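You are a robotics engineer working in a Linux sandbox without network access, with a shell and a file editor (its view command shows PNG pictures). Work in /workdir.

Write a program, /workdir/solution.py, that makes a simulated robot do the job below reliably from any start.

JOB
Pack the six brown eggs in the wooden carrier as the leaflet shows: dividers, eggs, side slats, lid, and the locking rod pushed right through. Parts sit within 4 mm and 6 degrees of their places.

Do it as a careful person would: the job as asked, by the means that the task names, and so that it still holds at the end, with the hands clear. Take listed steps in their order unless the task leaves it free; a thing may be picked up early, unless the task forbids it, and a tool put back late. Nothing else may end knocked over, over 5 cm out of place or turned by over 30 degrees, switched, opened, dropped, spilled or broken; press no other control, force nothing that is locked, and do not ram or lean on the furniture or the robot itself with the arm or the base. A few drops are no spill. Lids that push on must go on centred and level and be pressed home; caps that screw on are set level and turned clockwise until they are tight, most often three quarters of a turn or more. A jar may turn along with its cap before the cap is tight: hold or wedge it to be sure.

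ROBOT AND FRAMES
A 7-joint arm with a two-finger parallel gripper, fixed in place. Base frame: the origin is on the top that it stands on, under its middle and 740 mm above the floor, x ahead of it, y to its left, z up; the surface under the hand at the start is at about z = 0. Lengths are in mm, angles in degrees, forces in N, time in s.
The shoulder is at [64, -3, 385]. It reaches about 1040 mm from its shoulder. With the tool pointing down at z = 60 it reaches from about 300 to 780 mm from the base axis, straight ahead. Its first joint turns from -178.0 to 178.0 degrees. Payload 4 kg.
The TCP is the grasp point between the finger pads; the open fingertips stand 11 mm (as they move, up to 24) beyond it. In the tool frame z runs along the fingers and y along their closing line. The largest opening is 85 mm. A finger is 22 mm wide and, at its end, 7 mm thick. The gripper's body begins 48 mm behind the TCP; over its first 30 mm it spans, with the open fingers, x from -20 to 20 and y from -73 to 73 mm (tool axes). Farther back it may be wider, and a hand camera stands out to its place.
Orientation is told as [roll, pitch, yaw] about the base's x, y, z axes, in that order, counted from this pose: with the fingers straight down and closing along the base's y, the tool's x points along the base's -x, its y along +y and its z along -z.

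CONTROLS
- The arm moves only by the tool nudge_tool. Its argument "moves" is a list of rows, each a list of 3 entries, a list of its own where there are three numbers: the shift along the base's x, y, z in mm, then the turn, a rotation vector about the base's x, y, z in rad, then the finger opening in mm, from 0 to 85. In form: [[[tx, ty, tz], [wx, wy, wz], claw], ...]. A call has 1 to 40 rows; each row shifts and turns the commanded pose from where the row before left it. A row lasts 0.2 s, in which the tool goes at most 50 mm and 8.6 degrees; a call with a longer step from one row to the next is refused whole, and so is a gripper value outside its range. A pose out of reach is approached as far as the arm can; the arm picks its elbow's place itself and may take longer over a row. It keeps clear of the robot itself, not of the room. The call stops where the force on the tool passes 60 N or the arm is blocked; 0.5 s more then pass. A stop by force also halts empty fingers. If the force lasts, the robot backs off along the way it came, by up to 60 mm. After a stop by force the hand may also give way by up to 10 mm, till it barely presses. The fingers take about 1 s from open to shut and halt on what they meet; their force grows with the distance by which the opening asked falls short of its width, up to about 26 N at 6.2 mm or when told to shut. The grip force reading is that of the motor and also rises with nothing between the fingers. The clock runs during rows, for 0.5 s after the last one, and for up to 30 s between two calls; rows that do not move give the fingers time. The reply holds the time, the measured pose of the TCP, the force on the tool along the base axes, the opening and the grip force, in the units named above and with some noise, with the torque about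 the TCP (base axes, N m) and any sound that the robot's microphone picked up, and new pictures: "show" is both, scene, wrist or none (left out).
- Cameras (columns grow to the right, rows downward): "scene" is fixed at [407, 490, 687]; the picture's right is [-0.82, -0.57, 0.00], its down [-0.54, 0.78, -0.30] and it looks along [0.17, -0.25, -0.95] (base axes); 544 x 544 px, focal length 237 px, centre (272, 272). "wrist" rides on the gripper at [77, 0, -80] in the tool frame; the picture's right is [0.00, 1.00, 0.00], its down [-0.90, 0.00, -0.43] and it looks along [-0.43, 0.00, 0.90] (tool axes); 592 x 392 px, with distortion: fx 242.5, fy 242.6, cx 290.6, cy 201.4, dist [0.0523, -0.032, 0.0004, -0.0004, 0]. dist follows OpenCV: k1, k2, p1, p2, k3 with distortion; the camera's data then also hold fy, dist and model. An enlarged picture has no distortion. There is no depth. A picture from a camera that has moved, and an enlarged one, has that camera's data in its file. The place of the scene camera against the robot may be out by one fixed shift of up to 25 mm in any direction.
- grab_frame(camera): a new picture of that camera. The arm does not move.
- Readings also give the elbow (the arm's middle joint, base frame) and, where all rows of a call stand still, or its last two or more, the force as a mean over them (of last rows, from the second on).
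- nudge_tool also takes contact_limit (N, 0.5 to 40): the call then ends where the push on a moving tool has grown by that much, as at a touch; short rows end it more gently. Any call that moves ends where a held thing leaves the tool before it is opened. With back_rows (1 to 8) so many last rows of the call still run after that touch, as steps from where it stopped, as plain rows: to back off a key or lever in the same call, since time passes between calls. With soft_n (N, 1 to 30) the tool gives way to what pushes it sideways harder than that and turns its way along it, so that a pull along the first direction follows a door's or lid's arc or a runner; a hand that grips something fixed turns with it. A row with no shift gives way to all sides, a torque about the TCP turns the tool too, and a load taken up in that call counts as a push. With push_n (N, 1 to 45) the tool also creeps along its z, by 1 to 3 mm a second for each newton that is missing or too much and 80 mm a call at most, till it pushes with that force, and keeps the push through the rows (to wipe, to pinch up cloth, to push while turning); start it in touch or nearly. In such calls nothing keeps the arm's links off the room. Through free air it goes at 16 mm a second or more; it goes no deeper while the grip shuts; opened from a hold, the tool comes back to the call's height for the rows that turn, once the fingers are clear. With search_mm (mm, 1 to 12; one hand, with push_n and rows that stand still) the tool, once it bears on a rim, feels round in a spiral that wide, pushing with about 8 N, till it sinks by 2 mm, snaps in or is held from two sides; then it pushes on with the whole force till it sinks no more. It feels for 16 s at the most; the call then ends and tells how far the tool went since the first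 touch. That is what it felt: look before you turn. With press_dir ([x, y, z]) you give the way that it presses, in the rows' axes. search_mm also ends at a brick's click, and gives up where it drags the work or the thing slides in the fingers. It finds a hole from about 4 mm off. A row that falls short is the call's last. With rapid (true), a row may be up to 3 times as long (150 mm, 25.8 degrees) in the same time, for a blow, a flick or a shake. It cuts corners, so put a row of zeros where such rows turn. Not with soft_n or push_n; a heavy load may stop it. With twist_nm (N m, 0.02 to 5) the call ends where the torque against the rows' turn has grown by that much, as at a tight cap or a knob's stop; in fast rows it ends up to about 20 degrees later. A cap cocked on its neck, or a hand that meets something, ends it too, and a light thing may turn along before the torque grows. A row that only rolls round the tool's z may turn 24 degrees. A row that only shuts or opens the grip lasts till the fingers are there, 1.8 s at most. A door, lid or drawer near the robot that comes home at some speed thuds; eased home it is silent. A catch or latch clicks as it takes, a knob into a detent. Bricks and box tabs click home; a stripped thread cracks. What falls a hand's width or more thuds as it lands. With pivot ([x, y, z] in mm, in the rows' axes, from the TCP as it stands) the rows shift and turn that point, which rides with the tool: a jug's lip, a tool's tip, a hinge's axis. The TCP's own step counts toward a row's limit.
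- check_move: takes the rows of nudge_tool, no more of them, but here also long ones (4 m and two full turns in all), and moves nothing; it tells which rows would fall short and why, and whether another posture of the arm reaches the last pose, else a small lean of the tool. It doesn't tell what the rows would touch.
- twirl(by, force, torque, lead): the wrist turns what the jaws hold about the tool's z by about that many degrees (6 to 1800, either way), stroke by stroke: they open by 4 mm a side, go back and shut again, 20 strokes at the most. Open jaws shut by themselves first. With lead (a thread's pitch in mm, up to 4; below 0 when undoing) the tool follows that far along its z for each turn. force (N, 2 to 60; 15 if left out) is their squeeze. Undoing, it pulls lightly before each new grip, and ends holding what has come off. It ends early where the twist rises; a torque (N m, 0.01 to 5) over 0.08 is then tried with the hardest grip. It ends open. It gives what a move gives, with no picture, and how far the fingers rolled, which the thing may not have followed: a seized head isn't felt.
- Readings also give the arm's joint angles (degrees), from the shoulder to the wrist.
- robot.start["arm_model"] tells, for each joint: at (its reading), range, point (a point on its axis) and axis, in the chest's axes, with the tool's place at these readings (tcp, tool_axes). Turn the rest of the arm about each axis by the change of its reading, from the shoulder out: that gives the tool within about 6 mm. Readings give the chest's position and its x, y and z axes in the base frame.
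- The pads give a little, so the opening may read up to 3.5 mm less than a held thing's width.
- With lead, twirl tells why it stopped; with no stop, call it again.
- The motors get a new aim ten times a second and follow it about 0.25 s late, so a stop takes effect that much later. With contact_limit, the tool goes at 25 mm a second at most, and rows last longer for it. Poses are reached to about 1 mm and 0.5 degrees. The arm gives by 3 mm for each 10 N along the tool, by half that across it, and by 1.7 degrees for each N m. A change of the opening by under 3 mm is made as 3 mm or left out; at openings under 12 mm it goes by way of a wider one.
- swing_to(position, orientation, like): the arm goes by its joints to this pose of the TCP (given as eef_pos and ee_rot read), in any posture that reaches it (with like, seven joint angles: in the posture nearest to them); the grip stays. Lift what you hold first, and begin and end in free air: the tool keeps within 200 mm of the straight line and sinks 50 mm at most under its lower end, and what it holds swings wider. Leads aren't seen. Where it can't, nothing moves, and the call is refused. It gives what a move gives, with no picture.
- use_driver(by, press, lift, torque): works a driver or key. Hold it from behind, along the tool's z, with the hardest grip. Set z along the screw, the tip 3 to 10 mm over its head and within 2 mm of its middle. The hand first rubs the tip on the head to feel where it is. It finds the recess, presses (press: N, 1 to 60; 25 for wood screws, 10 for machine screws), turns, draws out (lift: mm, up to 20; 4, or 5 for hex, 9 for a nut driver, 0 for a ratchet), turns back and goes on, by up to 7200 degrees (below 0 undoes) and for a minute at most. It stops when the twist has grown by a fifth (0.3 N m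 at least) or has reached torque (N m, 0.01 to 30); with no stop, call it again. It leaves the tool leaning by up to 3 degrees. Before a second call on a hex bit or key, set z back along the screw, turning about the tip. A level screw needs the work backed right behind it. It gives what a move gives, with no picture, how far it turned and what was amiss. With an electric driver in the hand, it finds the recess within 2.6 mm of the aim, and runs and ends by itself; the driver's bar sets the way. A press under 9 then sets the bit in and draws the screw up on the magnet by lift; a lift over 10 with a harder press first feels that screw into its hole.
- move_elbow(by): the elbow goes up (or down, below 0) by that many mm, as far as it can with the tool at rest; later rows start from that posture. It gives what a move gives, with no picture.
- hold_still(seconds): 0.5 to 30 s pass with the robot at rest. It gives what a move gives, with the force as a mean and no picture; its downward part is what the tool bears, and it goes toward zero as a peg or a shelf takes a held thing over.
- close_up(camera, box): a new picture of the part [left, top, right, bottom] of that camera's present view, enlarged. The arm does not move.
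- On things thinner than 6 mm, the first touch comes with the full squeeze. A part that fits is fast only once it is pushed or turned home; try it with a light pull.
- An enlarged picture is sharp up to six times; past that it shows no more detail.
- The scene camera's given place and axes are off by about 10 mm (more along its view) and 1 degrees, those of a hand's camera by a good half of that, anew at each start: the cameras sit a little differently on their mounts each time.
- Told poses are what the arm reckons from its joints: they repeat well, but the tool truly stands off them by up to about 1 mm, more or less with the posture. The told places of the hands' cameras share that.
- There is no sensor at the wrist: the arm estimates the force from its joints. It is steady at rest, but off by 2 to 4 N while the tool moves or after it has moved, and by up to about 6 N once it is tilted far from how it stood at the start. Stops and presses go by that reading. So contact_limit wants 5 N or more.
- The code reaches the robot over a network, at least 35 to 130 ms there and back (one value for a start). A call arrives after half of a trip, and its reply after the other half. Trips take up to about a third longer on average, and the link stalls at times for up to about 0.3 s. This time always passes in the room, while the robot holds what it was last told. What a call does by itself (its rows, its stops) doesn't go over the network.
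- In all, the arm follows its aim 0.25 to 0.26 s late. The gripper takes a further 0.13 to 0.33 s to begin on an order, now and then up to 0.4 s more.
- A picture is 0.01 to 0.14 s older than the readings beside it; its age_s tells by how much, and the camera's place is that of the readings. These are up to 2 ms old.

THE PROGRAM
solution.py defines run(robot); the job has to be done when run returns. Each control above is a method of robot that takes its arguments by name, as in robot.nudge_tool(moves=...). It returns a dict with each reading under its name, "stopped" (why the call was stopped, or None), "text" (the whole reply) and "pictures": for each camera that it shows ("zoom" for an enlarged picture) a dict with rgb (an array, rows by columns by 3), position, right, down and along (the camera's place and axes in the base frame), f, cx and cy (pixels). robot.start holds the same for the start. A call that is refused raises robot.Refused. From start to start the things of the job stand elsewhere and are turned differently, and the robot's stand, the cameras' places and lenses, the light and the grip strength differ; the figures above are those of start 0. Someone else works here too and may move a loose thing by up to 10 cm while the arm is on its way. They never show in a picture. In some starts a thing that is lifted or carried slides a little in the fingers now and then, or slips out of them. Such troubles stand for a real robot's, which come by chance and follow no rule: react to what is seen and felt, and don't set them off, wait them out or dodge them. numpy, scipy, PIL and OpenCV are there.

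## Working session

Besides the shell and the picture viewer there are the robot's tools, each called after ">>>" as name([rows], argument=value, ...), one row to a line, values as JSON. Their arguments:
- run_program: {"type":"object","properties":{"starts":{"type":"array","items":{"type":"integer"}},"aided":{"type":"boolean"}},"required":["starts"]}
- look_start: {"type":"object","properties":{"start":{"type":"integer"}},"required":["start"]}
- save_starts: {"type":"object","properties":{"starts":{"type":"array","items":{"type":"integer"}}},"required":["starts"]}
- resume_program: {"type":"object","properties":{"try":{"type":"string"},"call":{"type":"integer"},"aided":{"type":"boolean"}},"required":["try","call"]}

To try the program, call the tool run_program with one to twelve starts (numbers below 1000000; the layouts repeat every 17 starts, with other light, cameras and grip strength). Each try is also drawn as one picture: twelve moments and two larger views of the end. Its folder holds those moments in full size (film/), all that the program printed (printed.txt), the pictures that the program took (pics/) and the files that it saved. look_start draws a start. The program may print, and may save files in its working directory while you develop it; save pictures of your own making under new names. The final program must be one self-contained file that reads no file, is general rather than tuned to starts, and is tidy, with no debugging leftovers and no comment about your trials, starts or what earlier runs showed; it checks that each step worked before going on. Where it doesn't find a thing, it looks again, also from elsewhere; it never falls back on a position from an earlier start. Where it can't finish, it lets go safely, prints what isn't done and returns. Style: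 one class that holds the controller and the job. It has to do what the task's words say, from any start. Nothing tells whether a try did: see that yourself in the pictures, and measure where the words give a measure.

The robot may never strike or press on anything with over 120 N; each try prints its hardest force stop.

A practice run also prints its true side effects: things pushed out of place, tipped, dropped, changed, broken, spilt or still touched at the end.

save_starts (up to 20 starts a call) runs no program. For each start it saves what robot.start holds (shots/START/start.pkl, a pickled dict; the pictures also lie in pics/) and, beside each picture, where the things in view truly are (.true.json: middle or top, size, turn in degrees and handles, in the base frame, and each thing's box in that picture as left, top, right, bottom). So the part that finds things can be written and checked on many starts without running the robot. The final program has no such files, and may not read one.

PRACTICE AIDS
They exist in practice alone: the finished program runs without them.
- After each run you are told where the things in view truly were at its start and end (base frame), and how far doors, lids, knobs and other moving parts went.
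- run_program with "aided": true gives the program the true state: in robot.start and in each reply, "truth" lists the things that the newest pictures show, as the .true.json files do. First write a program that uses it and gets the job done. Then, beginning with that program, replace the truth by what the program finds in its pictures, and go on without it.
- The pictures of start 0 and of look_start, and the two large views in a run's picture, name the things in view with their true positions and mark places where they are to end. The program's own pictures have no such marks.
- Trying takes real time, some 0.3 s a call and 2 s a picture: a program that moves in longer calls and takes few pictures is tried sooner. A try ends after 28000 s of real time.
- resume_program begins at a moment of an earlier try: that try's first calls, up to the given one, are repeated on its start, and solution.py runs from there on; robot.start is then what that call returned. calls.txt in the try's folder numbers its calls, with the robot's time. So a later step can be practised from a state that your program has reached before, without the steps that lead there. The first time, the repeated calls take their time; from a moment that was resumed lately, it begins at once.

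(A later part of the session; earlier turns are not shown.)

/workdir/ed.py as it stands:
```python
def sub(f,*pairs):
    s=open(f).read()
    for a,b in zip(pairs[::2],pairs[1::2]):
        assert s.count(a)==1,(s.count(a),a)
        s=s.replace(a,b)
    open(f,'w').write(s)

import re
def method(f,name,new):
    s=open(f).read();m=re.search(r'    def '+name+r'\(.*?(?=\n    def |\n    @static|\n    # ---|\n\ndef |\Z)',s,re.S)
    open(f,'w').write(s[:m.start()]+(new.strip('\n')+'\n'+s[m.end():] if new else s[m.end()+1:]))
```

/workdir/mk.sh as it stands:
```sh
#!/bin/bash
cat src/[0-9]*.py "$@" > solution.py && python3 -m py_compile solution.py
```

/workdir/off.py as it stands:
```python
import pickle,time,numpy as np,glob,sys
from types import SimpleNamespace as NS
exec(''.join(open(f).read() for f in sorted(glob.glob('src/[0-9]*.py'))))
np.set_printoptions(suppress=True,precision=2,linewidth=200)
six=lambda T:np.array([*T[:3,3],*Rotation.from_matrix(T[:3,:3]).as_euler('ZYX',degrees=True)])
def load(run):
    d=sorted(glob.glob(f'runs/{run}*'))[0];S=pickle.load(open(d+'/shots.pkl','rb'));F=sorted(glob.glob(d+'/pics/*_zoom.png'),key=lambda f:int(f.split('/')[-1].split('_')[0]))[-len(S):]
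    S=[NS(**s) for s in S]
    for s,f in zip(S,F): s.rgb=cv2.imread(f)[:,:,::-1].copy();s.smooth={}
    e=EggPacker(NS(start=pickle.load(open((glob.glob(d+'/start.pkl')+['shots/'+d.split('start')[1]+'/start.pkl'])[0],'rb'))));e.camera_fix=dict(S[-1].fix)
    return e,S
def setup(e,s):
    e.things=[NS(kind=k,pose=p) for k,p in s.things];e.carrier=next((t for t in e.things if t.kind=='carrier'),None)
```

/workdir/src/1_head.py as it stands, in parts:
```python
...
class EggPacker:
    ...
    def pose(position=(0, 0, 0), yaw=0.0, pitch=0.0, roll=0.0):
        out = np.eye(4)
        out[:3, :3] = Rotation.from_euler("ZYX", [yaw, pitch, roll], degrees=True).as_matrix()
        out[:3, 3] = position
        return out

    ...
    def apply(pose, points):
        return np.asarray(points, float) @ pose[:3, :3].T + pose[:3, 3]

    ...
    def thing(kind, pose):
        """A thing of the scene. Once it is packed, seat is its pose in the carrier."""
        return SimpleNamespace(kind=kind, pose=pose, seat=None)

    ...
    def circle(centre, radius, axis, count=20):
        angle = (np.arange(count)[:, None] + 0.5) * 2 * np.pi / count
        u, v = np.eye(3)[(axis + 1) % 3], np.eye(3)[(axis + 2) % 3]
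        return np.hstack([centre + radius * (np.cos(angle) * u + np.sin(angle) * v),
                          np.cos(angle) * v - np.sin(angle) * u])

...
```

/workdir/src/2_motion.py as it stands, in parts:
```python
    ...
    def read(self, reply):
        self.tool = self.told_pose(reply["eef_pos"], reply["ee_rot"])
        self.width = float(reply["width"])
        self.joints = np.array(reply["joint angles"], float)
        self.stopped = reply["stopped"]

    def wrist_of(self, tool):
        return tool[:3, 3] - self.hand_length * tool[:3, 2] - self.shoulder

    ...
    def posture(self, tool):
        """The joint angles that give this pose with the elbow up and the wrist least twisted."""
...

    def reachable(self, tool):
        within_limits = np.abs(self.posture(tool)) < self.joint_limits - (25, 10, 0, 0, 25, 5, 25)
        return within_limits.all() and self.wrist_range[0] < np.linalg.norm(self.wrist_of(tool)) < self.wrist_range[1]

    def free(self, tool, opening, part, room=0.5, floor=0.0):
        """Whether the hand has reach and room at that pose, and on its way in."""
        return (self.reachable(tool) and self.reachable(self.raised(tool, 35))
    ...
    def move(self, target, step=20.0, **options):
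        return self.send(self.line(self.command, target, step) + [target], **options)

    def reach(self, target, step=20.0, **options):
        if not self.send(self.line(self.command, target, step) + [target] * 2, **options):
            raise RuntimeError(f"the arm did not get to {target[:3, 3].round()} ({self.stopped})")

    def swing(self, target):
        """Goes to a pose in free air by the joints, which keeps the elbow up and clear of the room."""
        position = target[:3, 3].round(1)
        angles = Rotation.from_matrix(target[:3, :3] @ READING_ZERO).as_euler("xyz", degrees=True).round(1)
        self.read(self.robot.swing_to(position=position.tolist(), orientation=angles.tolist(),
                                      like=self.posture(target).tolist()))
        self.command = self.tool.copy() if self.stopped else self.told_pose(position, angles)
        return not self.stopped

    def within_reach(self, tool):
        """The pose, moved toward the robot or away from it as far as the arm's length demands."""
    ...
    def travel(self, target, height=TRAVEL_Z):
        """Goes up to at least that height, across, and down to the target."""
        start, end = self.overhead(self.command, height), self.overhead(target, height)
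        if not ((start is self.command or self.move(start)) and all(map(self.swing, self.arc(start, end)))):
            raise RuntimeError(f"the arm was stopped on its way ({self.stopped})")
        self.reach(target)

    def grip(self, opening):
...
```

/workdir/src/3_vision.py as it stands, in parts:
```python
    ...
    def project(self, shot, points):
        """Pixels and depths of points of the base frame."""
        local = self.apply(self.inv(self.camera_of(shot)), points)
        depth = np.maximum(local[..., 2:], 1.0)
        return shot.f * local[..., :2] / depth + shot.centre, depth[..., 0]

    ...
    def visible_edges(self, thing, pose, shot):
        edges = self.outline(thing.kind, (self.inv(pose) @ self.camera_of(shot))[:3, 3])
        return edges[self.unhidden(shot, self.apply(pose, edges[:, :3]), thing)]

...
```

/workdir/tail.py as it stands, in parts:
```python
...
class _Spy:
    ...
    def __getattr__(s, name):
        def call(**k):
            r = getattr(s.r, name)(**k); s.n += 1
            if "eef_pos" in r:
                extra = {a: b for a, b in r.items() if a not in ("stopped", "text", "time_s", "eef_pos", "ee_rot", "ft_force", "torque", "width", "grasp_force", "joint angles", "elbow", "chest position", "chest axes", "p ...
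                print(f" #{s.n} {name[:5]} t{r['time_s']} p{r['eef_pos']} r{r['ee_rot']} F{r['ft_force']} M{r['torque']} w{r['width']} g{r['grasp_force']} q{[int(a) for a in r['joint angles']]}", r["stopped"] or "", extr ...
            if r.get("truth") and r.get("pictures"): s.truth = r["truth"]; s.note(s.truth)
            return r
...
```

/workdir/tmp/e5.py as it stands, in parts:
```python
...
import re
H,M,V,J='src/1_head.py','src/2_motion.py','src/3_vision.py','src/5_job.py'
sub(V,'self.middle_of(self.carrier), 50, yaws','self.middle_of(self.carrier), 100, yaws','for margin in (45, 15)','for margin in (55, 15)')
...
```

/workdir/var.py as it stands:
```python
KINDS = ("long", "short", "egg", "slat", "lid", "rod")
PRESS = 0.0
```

```bash
cd /workdir && grep -v '^ *$' runs/013_start14/printed.txt | sed -E 's/ F.* q/ q/' | tail -6; python3 -c "
import pickle
for i in range(17):
  s=pickle.load(open(f'shots/{i}/start.pkl','rb'));print(i,[int(a) for a in s['eef_pos']],[int(a) for a in s['joint angles']])"
```

```text
   TRUTH rod rest [197, -43, 15] 35.0 0
 #32 swing t41.4 p[321.2, -61.3, 400.6] r[0.1, 9.9, 166.9] q[-12, -11, 0, 118, 0, 63, 0]  
Stopped: it found no way there; nothing moved. Not done: long divider, short divider, short divider, egg, egg, egg, egg, egg, egg, side slat, side slat, lid, locking rod.
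 #33 nudge t42.6 p[321.2, -61.3, 400.6] r[0.0, 9.9, 166.8] q[-12, -11, 0, 118, 0, 63, 0]  
 #34 nudge t44.4 p[314.4, -59.6, 440.5] r[0.0, 9.9, 166.8] q[-12, -14, 0, 112, 0, 71, 0]  
 #35 nudge t45.4 p[314.4, -59.6, 440.3] r[0.0, 9.9, 166.8] q[-12, -14, 0, 112, 0, 71, 0]  
0 [308, 410, 321] [54, 27, -6, 86, 3, 65, 118]
1 [281, 364, 345] [55, 19, -4, 94, 1, 66, 119]
2 [444, 313, 313] [29, 30, -14, 83, 8, 66, 134]
3 [542, 32, 288] [-29, 43, -59, 88, 38, 71, 144]
4 [354, 411, 322] [48, 31, -8, 80, 4, 68, 121]
5 [353, 264, 269] [33, 21, -10, 107, 5, 51, 133]
6 [438, 337, 260] [36, 34, -8, 86, 5, 59, 133]
7 [529, -123, 300] [16, 35, 51, 89, -29, 69, -139]
8 [523, 258, 267] [12, 40, -28, 80, 20, 64, 135]
9 [371, 371, 302] [45, 29, -7, 87, 4, 63, 126]
10 [528, 125, 329] [-14, 36, -50, 83, 28, 73, 141]
11 [501, -210, 304] [-8, 30, 27, 87, -14, 65, -141]
12 [312, 457, 294] [60, 34, -1, 80, 0, 65, 118]
13 [428, 123, 263] [-12, 27, -43, 108, 23, 52, 138]
14 [571, -53, 285] [23, 40, 52, 84, -33, 71, -147]
15 [540, 57, 297] [-26, 42, -60, 87, 38, 72, 141]
16 [394, 370, 291] [43, 31, -7, 85, 4, 63, 128]
```

```bash
cd /workdir && cat > tmp/e6.py <<'E'
from ed import *
M='src/2_motion.py'
method(M,'reachable','''
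    def reachable(self, tool):
        joints = self.posture(tool)
        within_limits = joints[1] > -2 and (np.abs(joints) < self.joint_limits - (25, 10, 0, 0, 25, 5, 25)).all()
        return within_limits and self.wrist_range[0] < np.linalg.norm(self.wrist_of(tool)) < self.wrist_range[1]
''')
sub(M,'''        self.read(self.robot.swing_to(position=position.tolist(), orientation=angles.tolist(),
                                      like=self.posture(target).tolist()))
''','''        try:
            self.read(self.robot.swing_to(position=position.tolist(), orientation=angles.tolist(),
                                          like=self.posture(target).tolist()))
        except self.robot.Refused:
            return self.move(target)
''','''        self.reach(target)
''','''        if end is not target:
            self.reach(target)
''')
sub('tail.py','''            r = getattr(s.r, name)(**k); s.n += 1
''','''            s.n += 1
            try: r = getattr(s.r, name)(**k)
            except s.Refused as e: print("REFUSED", name, str(k)[:200], e); raise
''')
E
python3 tmp/e6.py; ./mk.sh tail.py var.py
```

```text
(no output)
```

>>> run_program(starts=[10], aided=true)

```text
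start 10: the program ran to its end; ended at 1062 s after 530 calls; force stops 0; side effects: none; picture: runs/014_start10/film.png
truly, at the start (base frame, mm): egg carrier middle [488.0, 32.0, 64.0], turned 47.0 degrees; long divider middle [332.0, -226.0, 24.0], turned 44.0 degrees; short divider middle [388.0, -283.0, 24.0], turned 44.0 degrees; side slat middle [304.0, -197.0, 26.0], turned 44.0 degrees; short divider middle [360.0, -254.0, 24.0], turned 44.0 degrees; side slat middle [276.0, -169.0, 26.0], turned 44.0 degrees; brown egg middle [692.0, 107.0, 37.0], turned 45.0 degrees; brown egg middle [745.0, 160.0, 37.0], turned 45.0 degrees; brown egg middle [798.0, 212.0, 37.0], turned 45.0 degrees; brown egg middle [745.0, 53.0, 37.0], turned 45.0 degrees; brown egg middle [798.0, 106.0, 37.0], turned 45.0 degrees; brown egg middle [851.0, 159.0, 37.0], turned 45.0 degrees; carrier lid middle [685.0, 340.0, 15.0], turned 53.0 degrees; locking rod middle [227.0, -60.0, 28.0], turned -21.0 degrees; carrier leaflet middle [386.0, 352.0, 133.0], turned 50.0 degrees; egg board middle [771.0, 133.0, 7.0], turned 45.0 degrees
truly, at the end (base frame, mm): egg carrier middle [484.0, 29.0, 64.0], turned 47.0 degrees; long divider middle [484.0, 29.0, 26.0], turned 47.0 degrees; short divider middle [389.0, -284.0, 24.0], turned 44.0 degrees; side slat middle [311.0, -193.0, 26.0], turned 44.0 degrees; short divider middle [361.0, -255.0, 24.0], turned 44.0 degrees; side slat middle [281.0, -166.0, 26.0], turned 44.0 degrees; brown egg middle [692.0, 107.0, 37.0], turned 45.0 degrees; brown egg middle [745.0, 160.0, 37.0], turned 45.0 degrees; brown egg middle [798.0, 212.0, 37.0], turned 45.0 degrees; brown egg middle [745.0, 53.0, 37.0], turned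 45.0 degrees; brown egg middle [798.0, 106.0, 37.0], turned 45.0 degrees; brown egg middle [851.0, 159.0, 37.0], turned 45.0 degrees; carrier lid middle [685.0, 340.0, 15.0], turned 53.0 degrees; locking rod middle [227.0, -60.0, 28.0], turned -21.0 degrees; rod rest middle [226.0, -61.0, 15.0], turned 69.0 degrees; slotted board middle [333.0, -227.0, 9.0], turned 44.0 degrees
```

```bash
cd /workdir && cat > fl.sh <<'E'
#!/bin/bash
# finder + events view
grep -v '^ *$' runs/$1/printed.txt | grep -E 'stopped|^[A-Z]|cand|noted' | sed -E 's/ r\[.* w/ w/; s/ q\[[^]]*\]//; s/; the commanded.*//; s/  */ /g; s/\[ /[/g' | cut -c1-${2:-260}
E
chmod +x fl.sh; ./fl.sh 014_start10 | head -70
```

```text
FIND carrier 0
SURVEY 0
 cand [9, 10, 11] carrier:0.61[485,32,7,47,0,0] carrier:0.29[446,-9,5,47,0,0] carrier:0.27[371,-91,5,45,0,0] carrier:0.25[604,172,3,51,0,0] carrier:0.23[349,-107,3,63,0,0] carrier:0.23[459,48,4,68,0,0] carrier:0.20[445,69,2,51,0,0] carrier:0.19[565,117,4,46,0,
 noted carrier [485.66 32.89 7.35 47.46 0.07 0.05]
CAL True [0.91 0.94 8.29 0.54 -0.05 0.61] [488.72 32.14 -0.04 47. 0. -0.02]
CAL scene 18 0.91
CAL scene 19 0.9
FIND long 0
 cand [21, 22, 23] rack:0.46[332,-225,-2,44,0,0] rack:0.38[279,-174,-1,44,0,0] rack:0.36[391,-169,0,44,0,0] rack:0.34[225,-115,0,44,0,0] rack:0.34[273,-284,-1,44,0,0] rack:0.32[363,-258,-6,44,0,0] rack:0.32[384,-282,0,44,0,0] rack:0.30[286,-252,7,134,0,0] rack
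 cand [24, 25, 26] rack:0.47[332,-225,-5,44,0,0] rack:0.46[231,-139,-2,134,0,0] rack:0.38[292,-185,-6,44,0,0] rack:0.37[359,-254,-6,44,0,0] rack:0.37[391,-168,0,44,0,0] rack:0.35[273,-284,-1,44,0,0] rack:0.33[264,-153,-3,41,0,0] rack:0.31[314,-203,0,52,0,0] ra
 cand [27, 28, 29] rack:0.51[331,-227,-1,44,0,0] rack:0.45[303,-198,-1,44,0,0] rack:0.41[279,-174,0,44,0,0] rack:0.39[359,-256,-1,44,0,0] rack:0.36[391,-169,0,44,0,0] rack:0.34[392,-287,-4,44,0,0] rack:0.34[273,-283,0,44,0,0] rack:0.33[321,-288,-6,134,0,0] rac
 cand [30, 31, 32] long:0.65[332,-226,9,44,0,0] long:0.58[299,-202,11,44,0,0] long:0.55[373,-185,9,44,0,0] long:0.54[276,-161,8,44,0,0] long:0.49[308,-249,8,44,0,0] long:0.42[280,-214,11,134,0,0] long:0.41[354,-289,7,134,0,0] long:0.40[225,-57,10,68,0,0] long:
 noted long [332.34 -226.32 9.67 44.35 0. -0.03]
RESULT long [-0.01 -0.26 0.56 -0.17 0.01 -0.46] call 128
FIND short 0
 cand [43, 44, 45] rack:0.48[331,-225,-5,44,0,0] rack:0.45[279,-172,-5,44,0,0] rack:0.43[217,-134,-2,55,0,0] rack:0.38[387,-283,-5,44,0,0] rack:0.35[391,-168,0,44,0,0] rack:0.34[363,-258,-6,44,0,0] rack:0.30[415,-312,-5,44,0,0] rack:0.29[359,-181,6,134,0,0] ra
 cand [46, 47, 48] rack:0.47[331,-226,-4,44,0,0] rack:0.43[303,-197,-4,44,0,0] rack:0.43[279,-173,-4,44,0,0] rack:0.38[359,-254,-5,44,0,0] rack:0.37[391,-168,0,44,0,0] rack:0.35[273,-283,0,44,0,0] rack:0.32[287,-206,0,44,0,0] rack:0.31[291,-255,-5,134,0,0] rac
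 cand [49, 50, 51] rack:0.50[332,-226,-4,44,0,0] rack:0.48[303,-197,-4,44,0,0] rack:0.42[275,-168,-4,44,0,0] rack:0.40[359,-254,-5,44,0,0] rack:0.38[391,-169,0,44,0,0] rack:0.34[274,-283,0,44,0,0] rack:0.34[387,-285,0,44,0,0] rack:0.33[344,-203,-6,134,0,0] rac
 cand [52, 53, 54] short:0.71[360,-254,10,44,0,0] short:0.70[302,-143,11,44,0,0] short:0.67[250,-194,12,44,0,0] short:0.54[351,-286,7,134,0,0] short:0.51[294,-227,7,134,0,0] short:0.49[322,-179,11,44,0,0] short:0.42[323,-258,6,140,0,0] short:0.38[357,-177,12,1
 noted short [360.26 -254.88 10.25 44.33 0. -0.01]
 noted short [302.71 -143.04 11.33 44.3 -0. -0.01]
 #170 nudge t361.5 p[285.6, -159.9, 84.8] w0.0 g25.0 stopped in row 7: the held thing left the tool
Trouble with the short divider: the arm did not get to [285. -160. 85.] (stopped in row 7: the held thing left the tool
FIND short 4
 cand [59, 60, 61] short:0.69[297,-206,17,44,0,-2] short:0.63[296,-205,45,-135,0,-177] short:0.60[295,-149,36,42,-5,14] short:0.58[297,-204,24,44,-14,0] short:0.57[290,-211,57,-135,17,-179] short:0.56[266,-189,31,46,12,97] short:0.55[266,-189,31,46,12,97] shor
 noted short [297.19 -206.42 17.81 44.52 0.57 -2.49]
 noted short [295.85 -149.35 36.12 42.84 -5.84 14.33]
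Trouble with the short divider: the fingers missed it.
FIND short 4
 cand [66, 67, 68] short:0.63[357,-265,-8,46,-21,-7] short:0.63[285,-210,32,-135,0,82] short:0.62[211,-82,0,68,0,75] short:0.61[302,-199,13,44,1,-2] short:0.60[267,-189,35,44,3,98] short:0.60[236,-93,6,-111,1,104] short:0.60[292,-207,19,44,-1,4] short:0.59[344
 noted short [357.01 -265.76 -8.23 46.93 -21.15 -7.28]
 noted short [285.89 -210.69 32.32 -135.62 -0.69 82.06]
Trouble with the short divider: it is no longer where it was.
FIND short 4
 cand [72, 73, 74] short:0.69[250,-188,23,42,-8,13] short:0.63[252,-195,49,-137,8,166] short:0.59[261,-195,32,44,1,95] short:0.58[388,-285,12,42,6,-13] short:0.58[263,-193,33,44,0,95] short:0.58[320,-176,30,-136,2,82] short:0.57[282,-213,29,-135,0,81] short:0.
 noted short [250.76 -188.4 23.14 42.3 -8.53 13.49]
 noted short [261.16 -195.83 32.73 44.53 1.39 95.44]
 #275 nudge t555.5 p[437.3, 41.8, 85.8] was asked
 #295 nudge t571.8 p[434.0, 38.5, 85.1] was asked
 #306 nudge t583.0 p[432.5, 38.2, 85.4] was asked
 #315 nudge t591.7 p[433.3, 38.4, 85.1] was asked
Trouble with the short divider: it does not go into its slots.
FIND short 4
 cand [103, 104, 105] short:0.89[522,72,7,137,0,85] short:0.88[510,-37,12,46,0,-12] short:0.83[541,93,10,-42,0,92] short:0.81[508,-35,-11,46,0,-15] short:0.76[506,-33,40,-133,0,-167] short:0.70[502,-30,15,-133,0,-164] short:0.70[416,46,-5,47,5,10] short:0.64[4
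 noted short [425.65 58.51 33.01 46.66 -0.72 26.79]
 cand [106, 107, 108] short:0.75[360,-255,9,44,0,0] short:0.66[360,-254,37,-135,0,-179] short:0.61[308,-271,-5,134,0,41] short:0.53[321,-258,15,-45,0,138] short:0.53[302,-238,15,-45,0,162] short:0.53[322,-258,-11,134,0,0] short:0.53[318,-250,-6,-45,0,59] short
 noted short [360.3 -255.05 9.77 44.3 0.72 -0.38]
Trouble with the short divider: the fingers missed it.
FIND short 4
 cand [113, 114, 115] short:0.78[407,29,10,-145,-7,-176] short:0.76[542,90,14,-43,-1,93] short:0.75[414,-33,14,137,2,23] short:0.73[523,70,11,136,1,84] short:0.70[405,26,-13,34,11,-2] short:0.68[421,-24,40,-42,0,152] short:0.64[470,94,-9,46,-11,-4] short:0.51[
 cand [116, 117, 118] short:0.72[360,-254,10,44,0,0] short:0.62[360,-254,38,-135,0,-179] short:0.54[372,-215,-9,134,-1,32] short:0.52[386,-237,17,-45,1,-136] short:0.52[325,-270,-8,134,-1,-31] short:0.51[312,-276,8,134,0,46] short:0.51[400,-223,-2,134,-1,-44] 
 noted short [360.4 -254.91 10.4 44.39 0.46 0.09]
SURVEY 0
 cand [128, 129, 130] rack:0.48[333,-225,-1,44,0,0] rack:0.45[280,-172,-4,44,0,0] rack:0.44[225,-114,0,44,0,0] rack:0.41[359,-254,-5,44,0,0] rack:0.38[267,-144,2,134,0,0] rack:0.35[391,-168,0,44,0,0] rack:0.35[387,-282,-5,44,0,0] rack:0.31[414,-309,-5,44,0,0] 
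 cand [131, 132, 133] rack:0.51[360,-254,-5,44,0,0] rack:0.48[332,-225,-4,44,0,0] rack:0.42[304,-197,-5,44,0,0] rack:0.39[144,-55,0,65,0,0] rack:0.38[192,-70,4,158,0,0] rack:0.36[191,-19,0,158,0,0] rack:0.35[275,-170,-1,44,0,0] rack:0.35[386,-164,-1,44,0,0] ra
 cand [134, 135, 136] rack:0.30[765,155,-4,134,0,0] rack:0.30[778,111,-4,134,0,0] rack:0.26[749,70,-4,44,0,0] rack:0.21[689,10,-3,44,0,0] rack:0.21[690,199,-4,134,0,0] rack:0.20[727,99,0,134,0,0] rack:0.20[768,88,3,44,0,0] rack:0.19[772,252,0,142,0,0] rack:0.1
 cand [137, 138, 139] short:0.60[308,-194,18,44,0,-2] short:0.60[321,-259,26,-45,0,137] short:0.59[307,-271,-4,133,-2,41] short:0.58[317,-249,-4,-45,0,59] short:0.57[298,-159,37,44,0,94] short:0.57[296,-262,9,134,0,120] short:0.55[297,-235,25,-45,0,137] short:
 noted short [308.93 -194.86 18.56 44.31 -0.95 -2.27]
Trouble with the short divider: it lies too far askew in the fingers.
 #488 nudge t977.7 p[296.4, -205.7, 51.8] was asked
FIND short 4
 cand [150, 151, 152] short:0.91[522,72,9,136,0,86] short:0.86[509,-36,7,46,0,-7] short:0.80[541,92,12,-43,0,105] short:0.73[418,41,-13,47,8,-1] short:0.68[507,-34,12,46,0,-13] short:0.62[502,-30,39,-133,0,-159] short:0.60[420,44,15,-132,-9,178] short:0.55[429
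 cand [153, 154, 155] short:0.57[265,-192,30,44,1,94] short:0.56[303,-156,33,44,0,95] short:0.55[317,-280,9,135,3,45] short:0.55[263,-189,17,44,1,104] short:0.54[281,-208,10,-135,-2,76] short:0.54[285,-213,29,-135,0,83] short:0.53[322,-176,28,-134,-5,84] short
 noted short [265.72 -192.86 30.89 44.54 1.3 94.39]
 noted short [303.08 -156.77 33.33 44.47 0.8 95.33]
Trouble with the short divider: it is no longer where it was.
Stopped: the short divider could not be put in its place. Not done: short divider, short divider, egg, egg, egg, egg, egg, egg, side slat, side slat, lid, locking rod.
```

```bash
cd /workdir
cat > tmp/t6.py <<'E'
from off import *
e,S=load('014_start10');setup(e,S[21])
r=e.thing('rack',e.pose((332.3,-225.8,0),44.3))
ims=[]
for i in (21,22):
    s=S[i];im=cv2.resize(s.rgb[:,:,::-1],None,fx=2.2,fy=2.2,interpolation=cv2.INTER_CUBIC)
    for u in (e.project(s,e.apply(r.pose,e.visible_edges(r,r.pose,s)[:,:3]))[0]+.5)*2.2-.5: cv2.circle(im,tuple((u*16).astype(int)),16,(255,80,0),-1,cv2.LINE_AA,4)
    ims.append(im[:,250:1050])
cv2.imwrite('tmp/m.jpg',np.hstack(ims))
E
python3 tmp/t6.py
```

```text
(no output)
```

View /workdir/tmp/m.jpg

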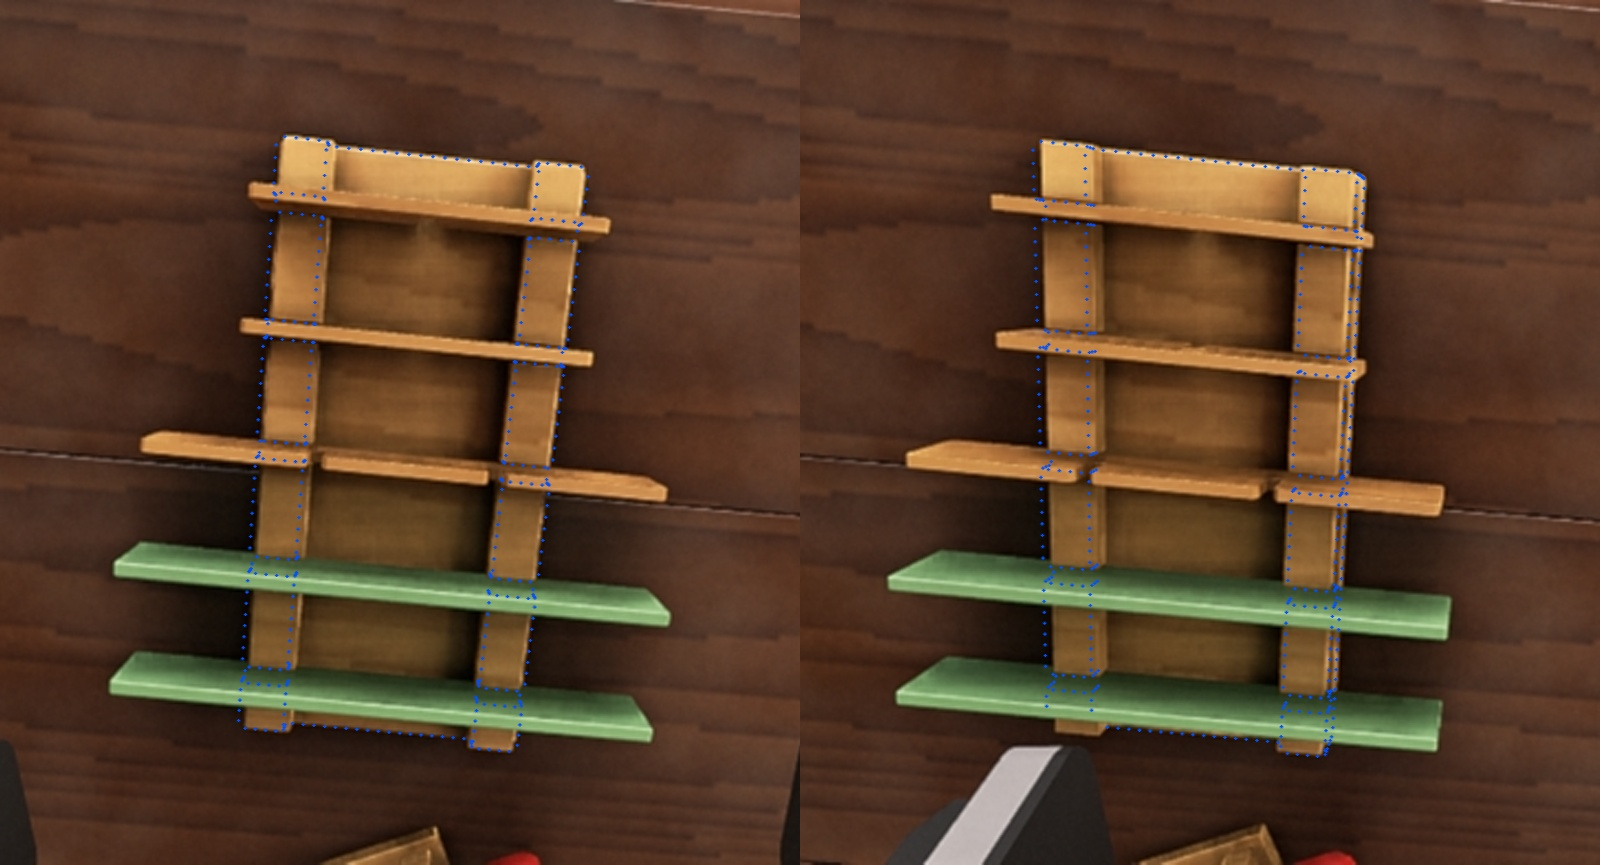

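```bash
cd /workdir && wc -l src/*.py
```

```text
  307 src/1_head.py
  161 src/2_motion.py
  245 src/3_vision.py
  179 src/4_find.py
  576 src/5_job.py
 1468 total
```

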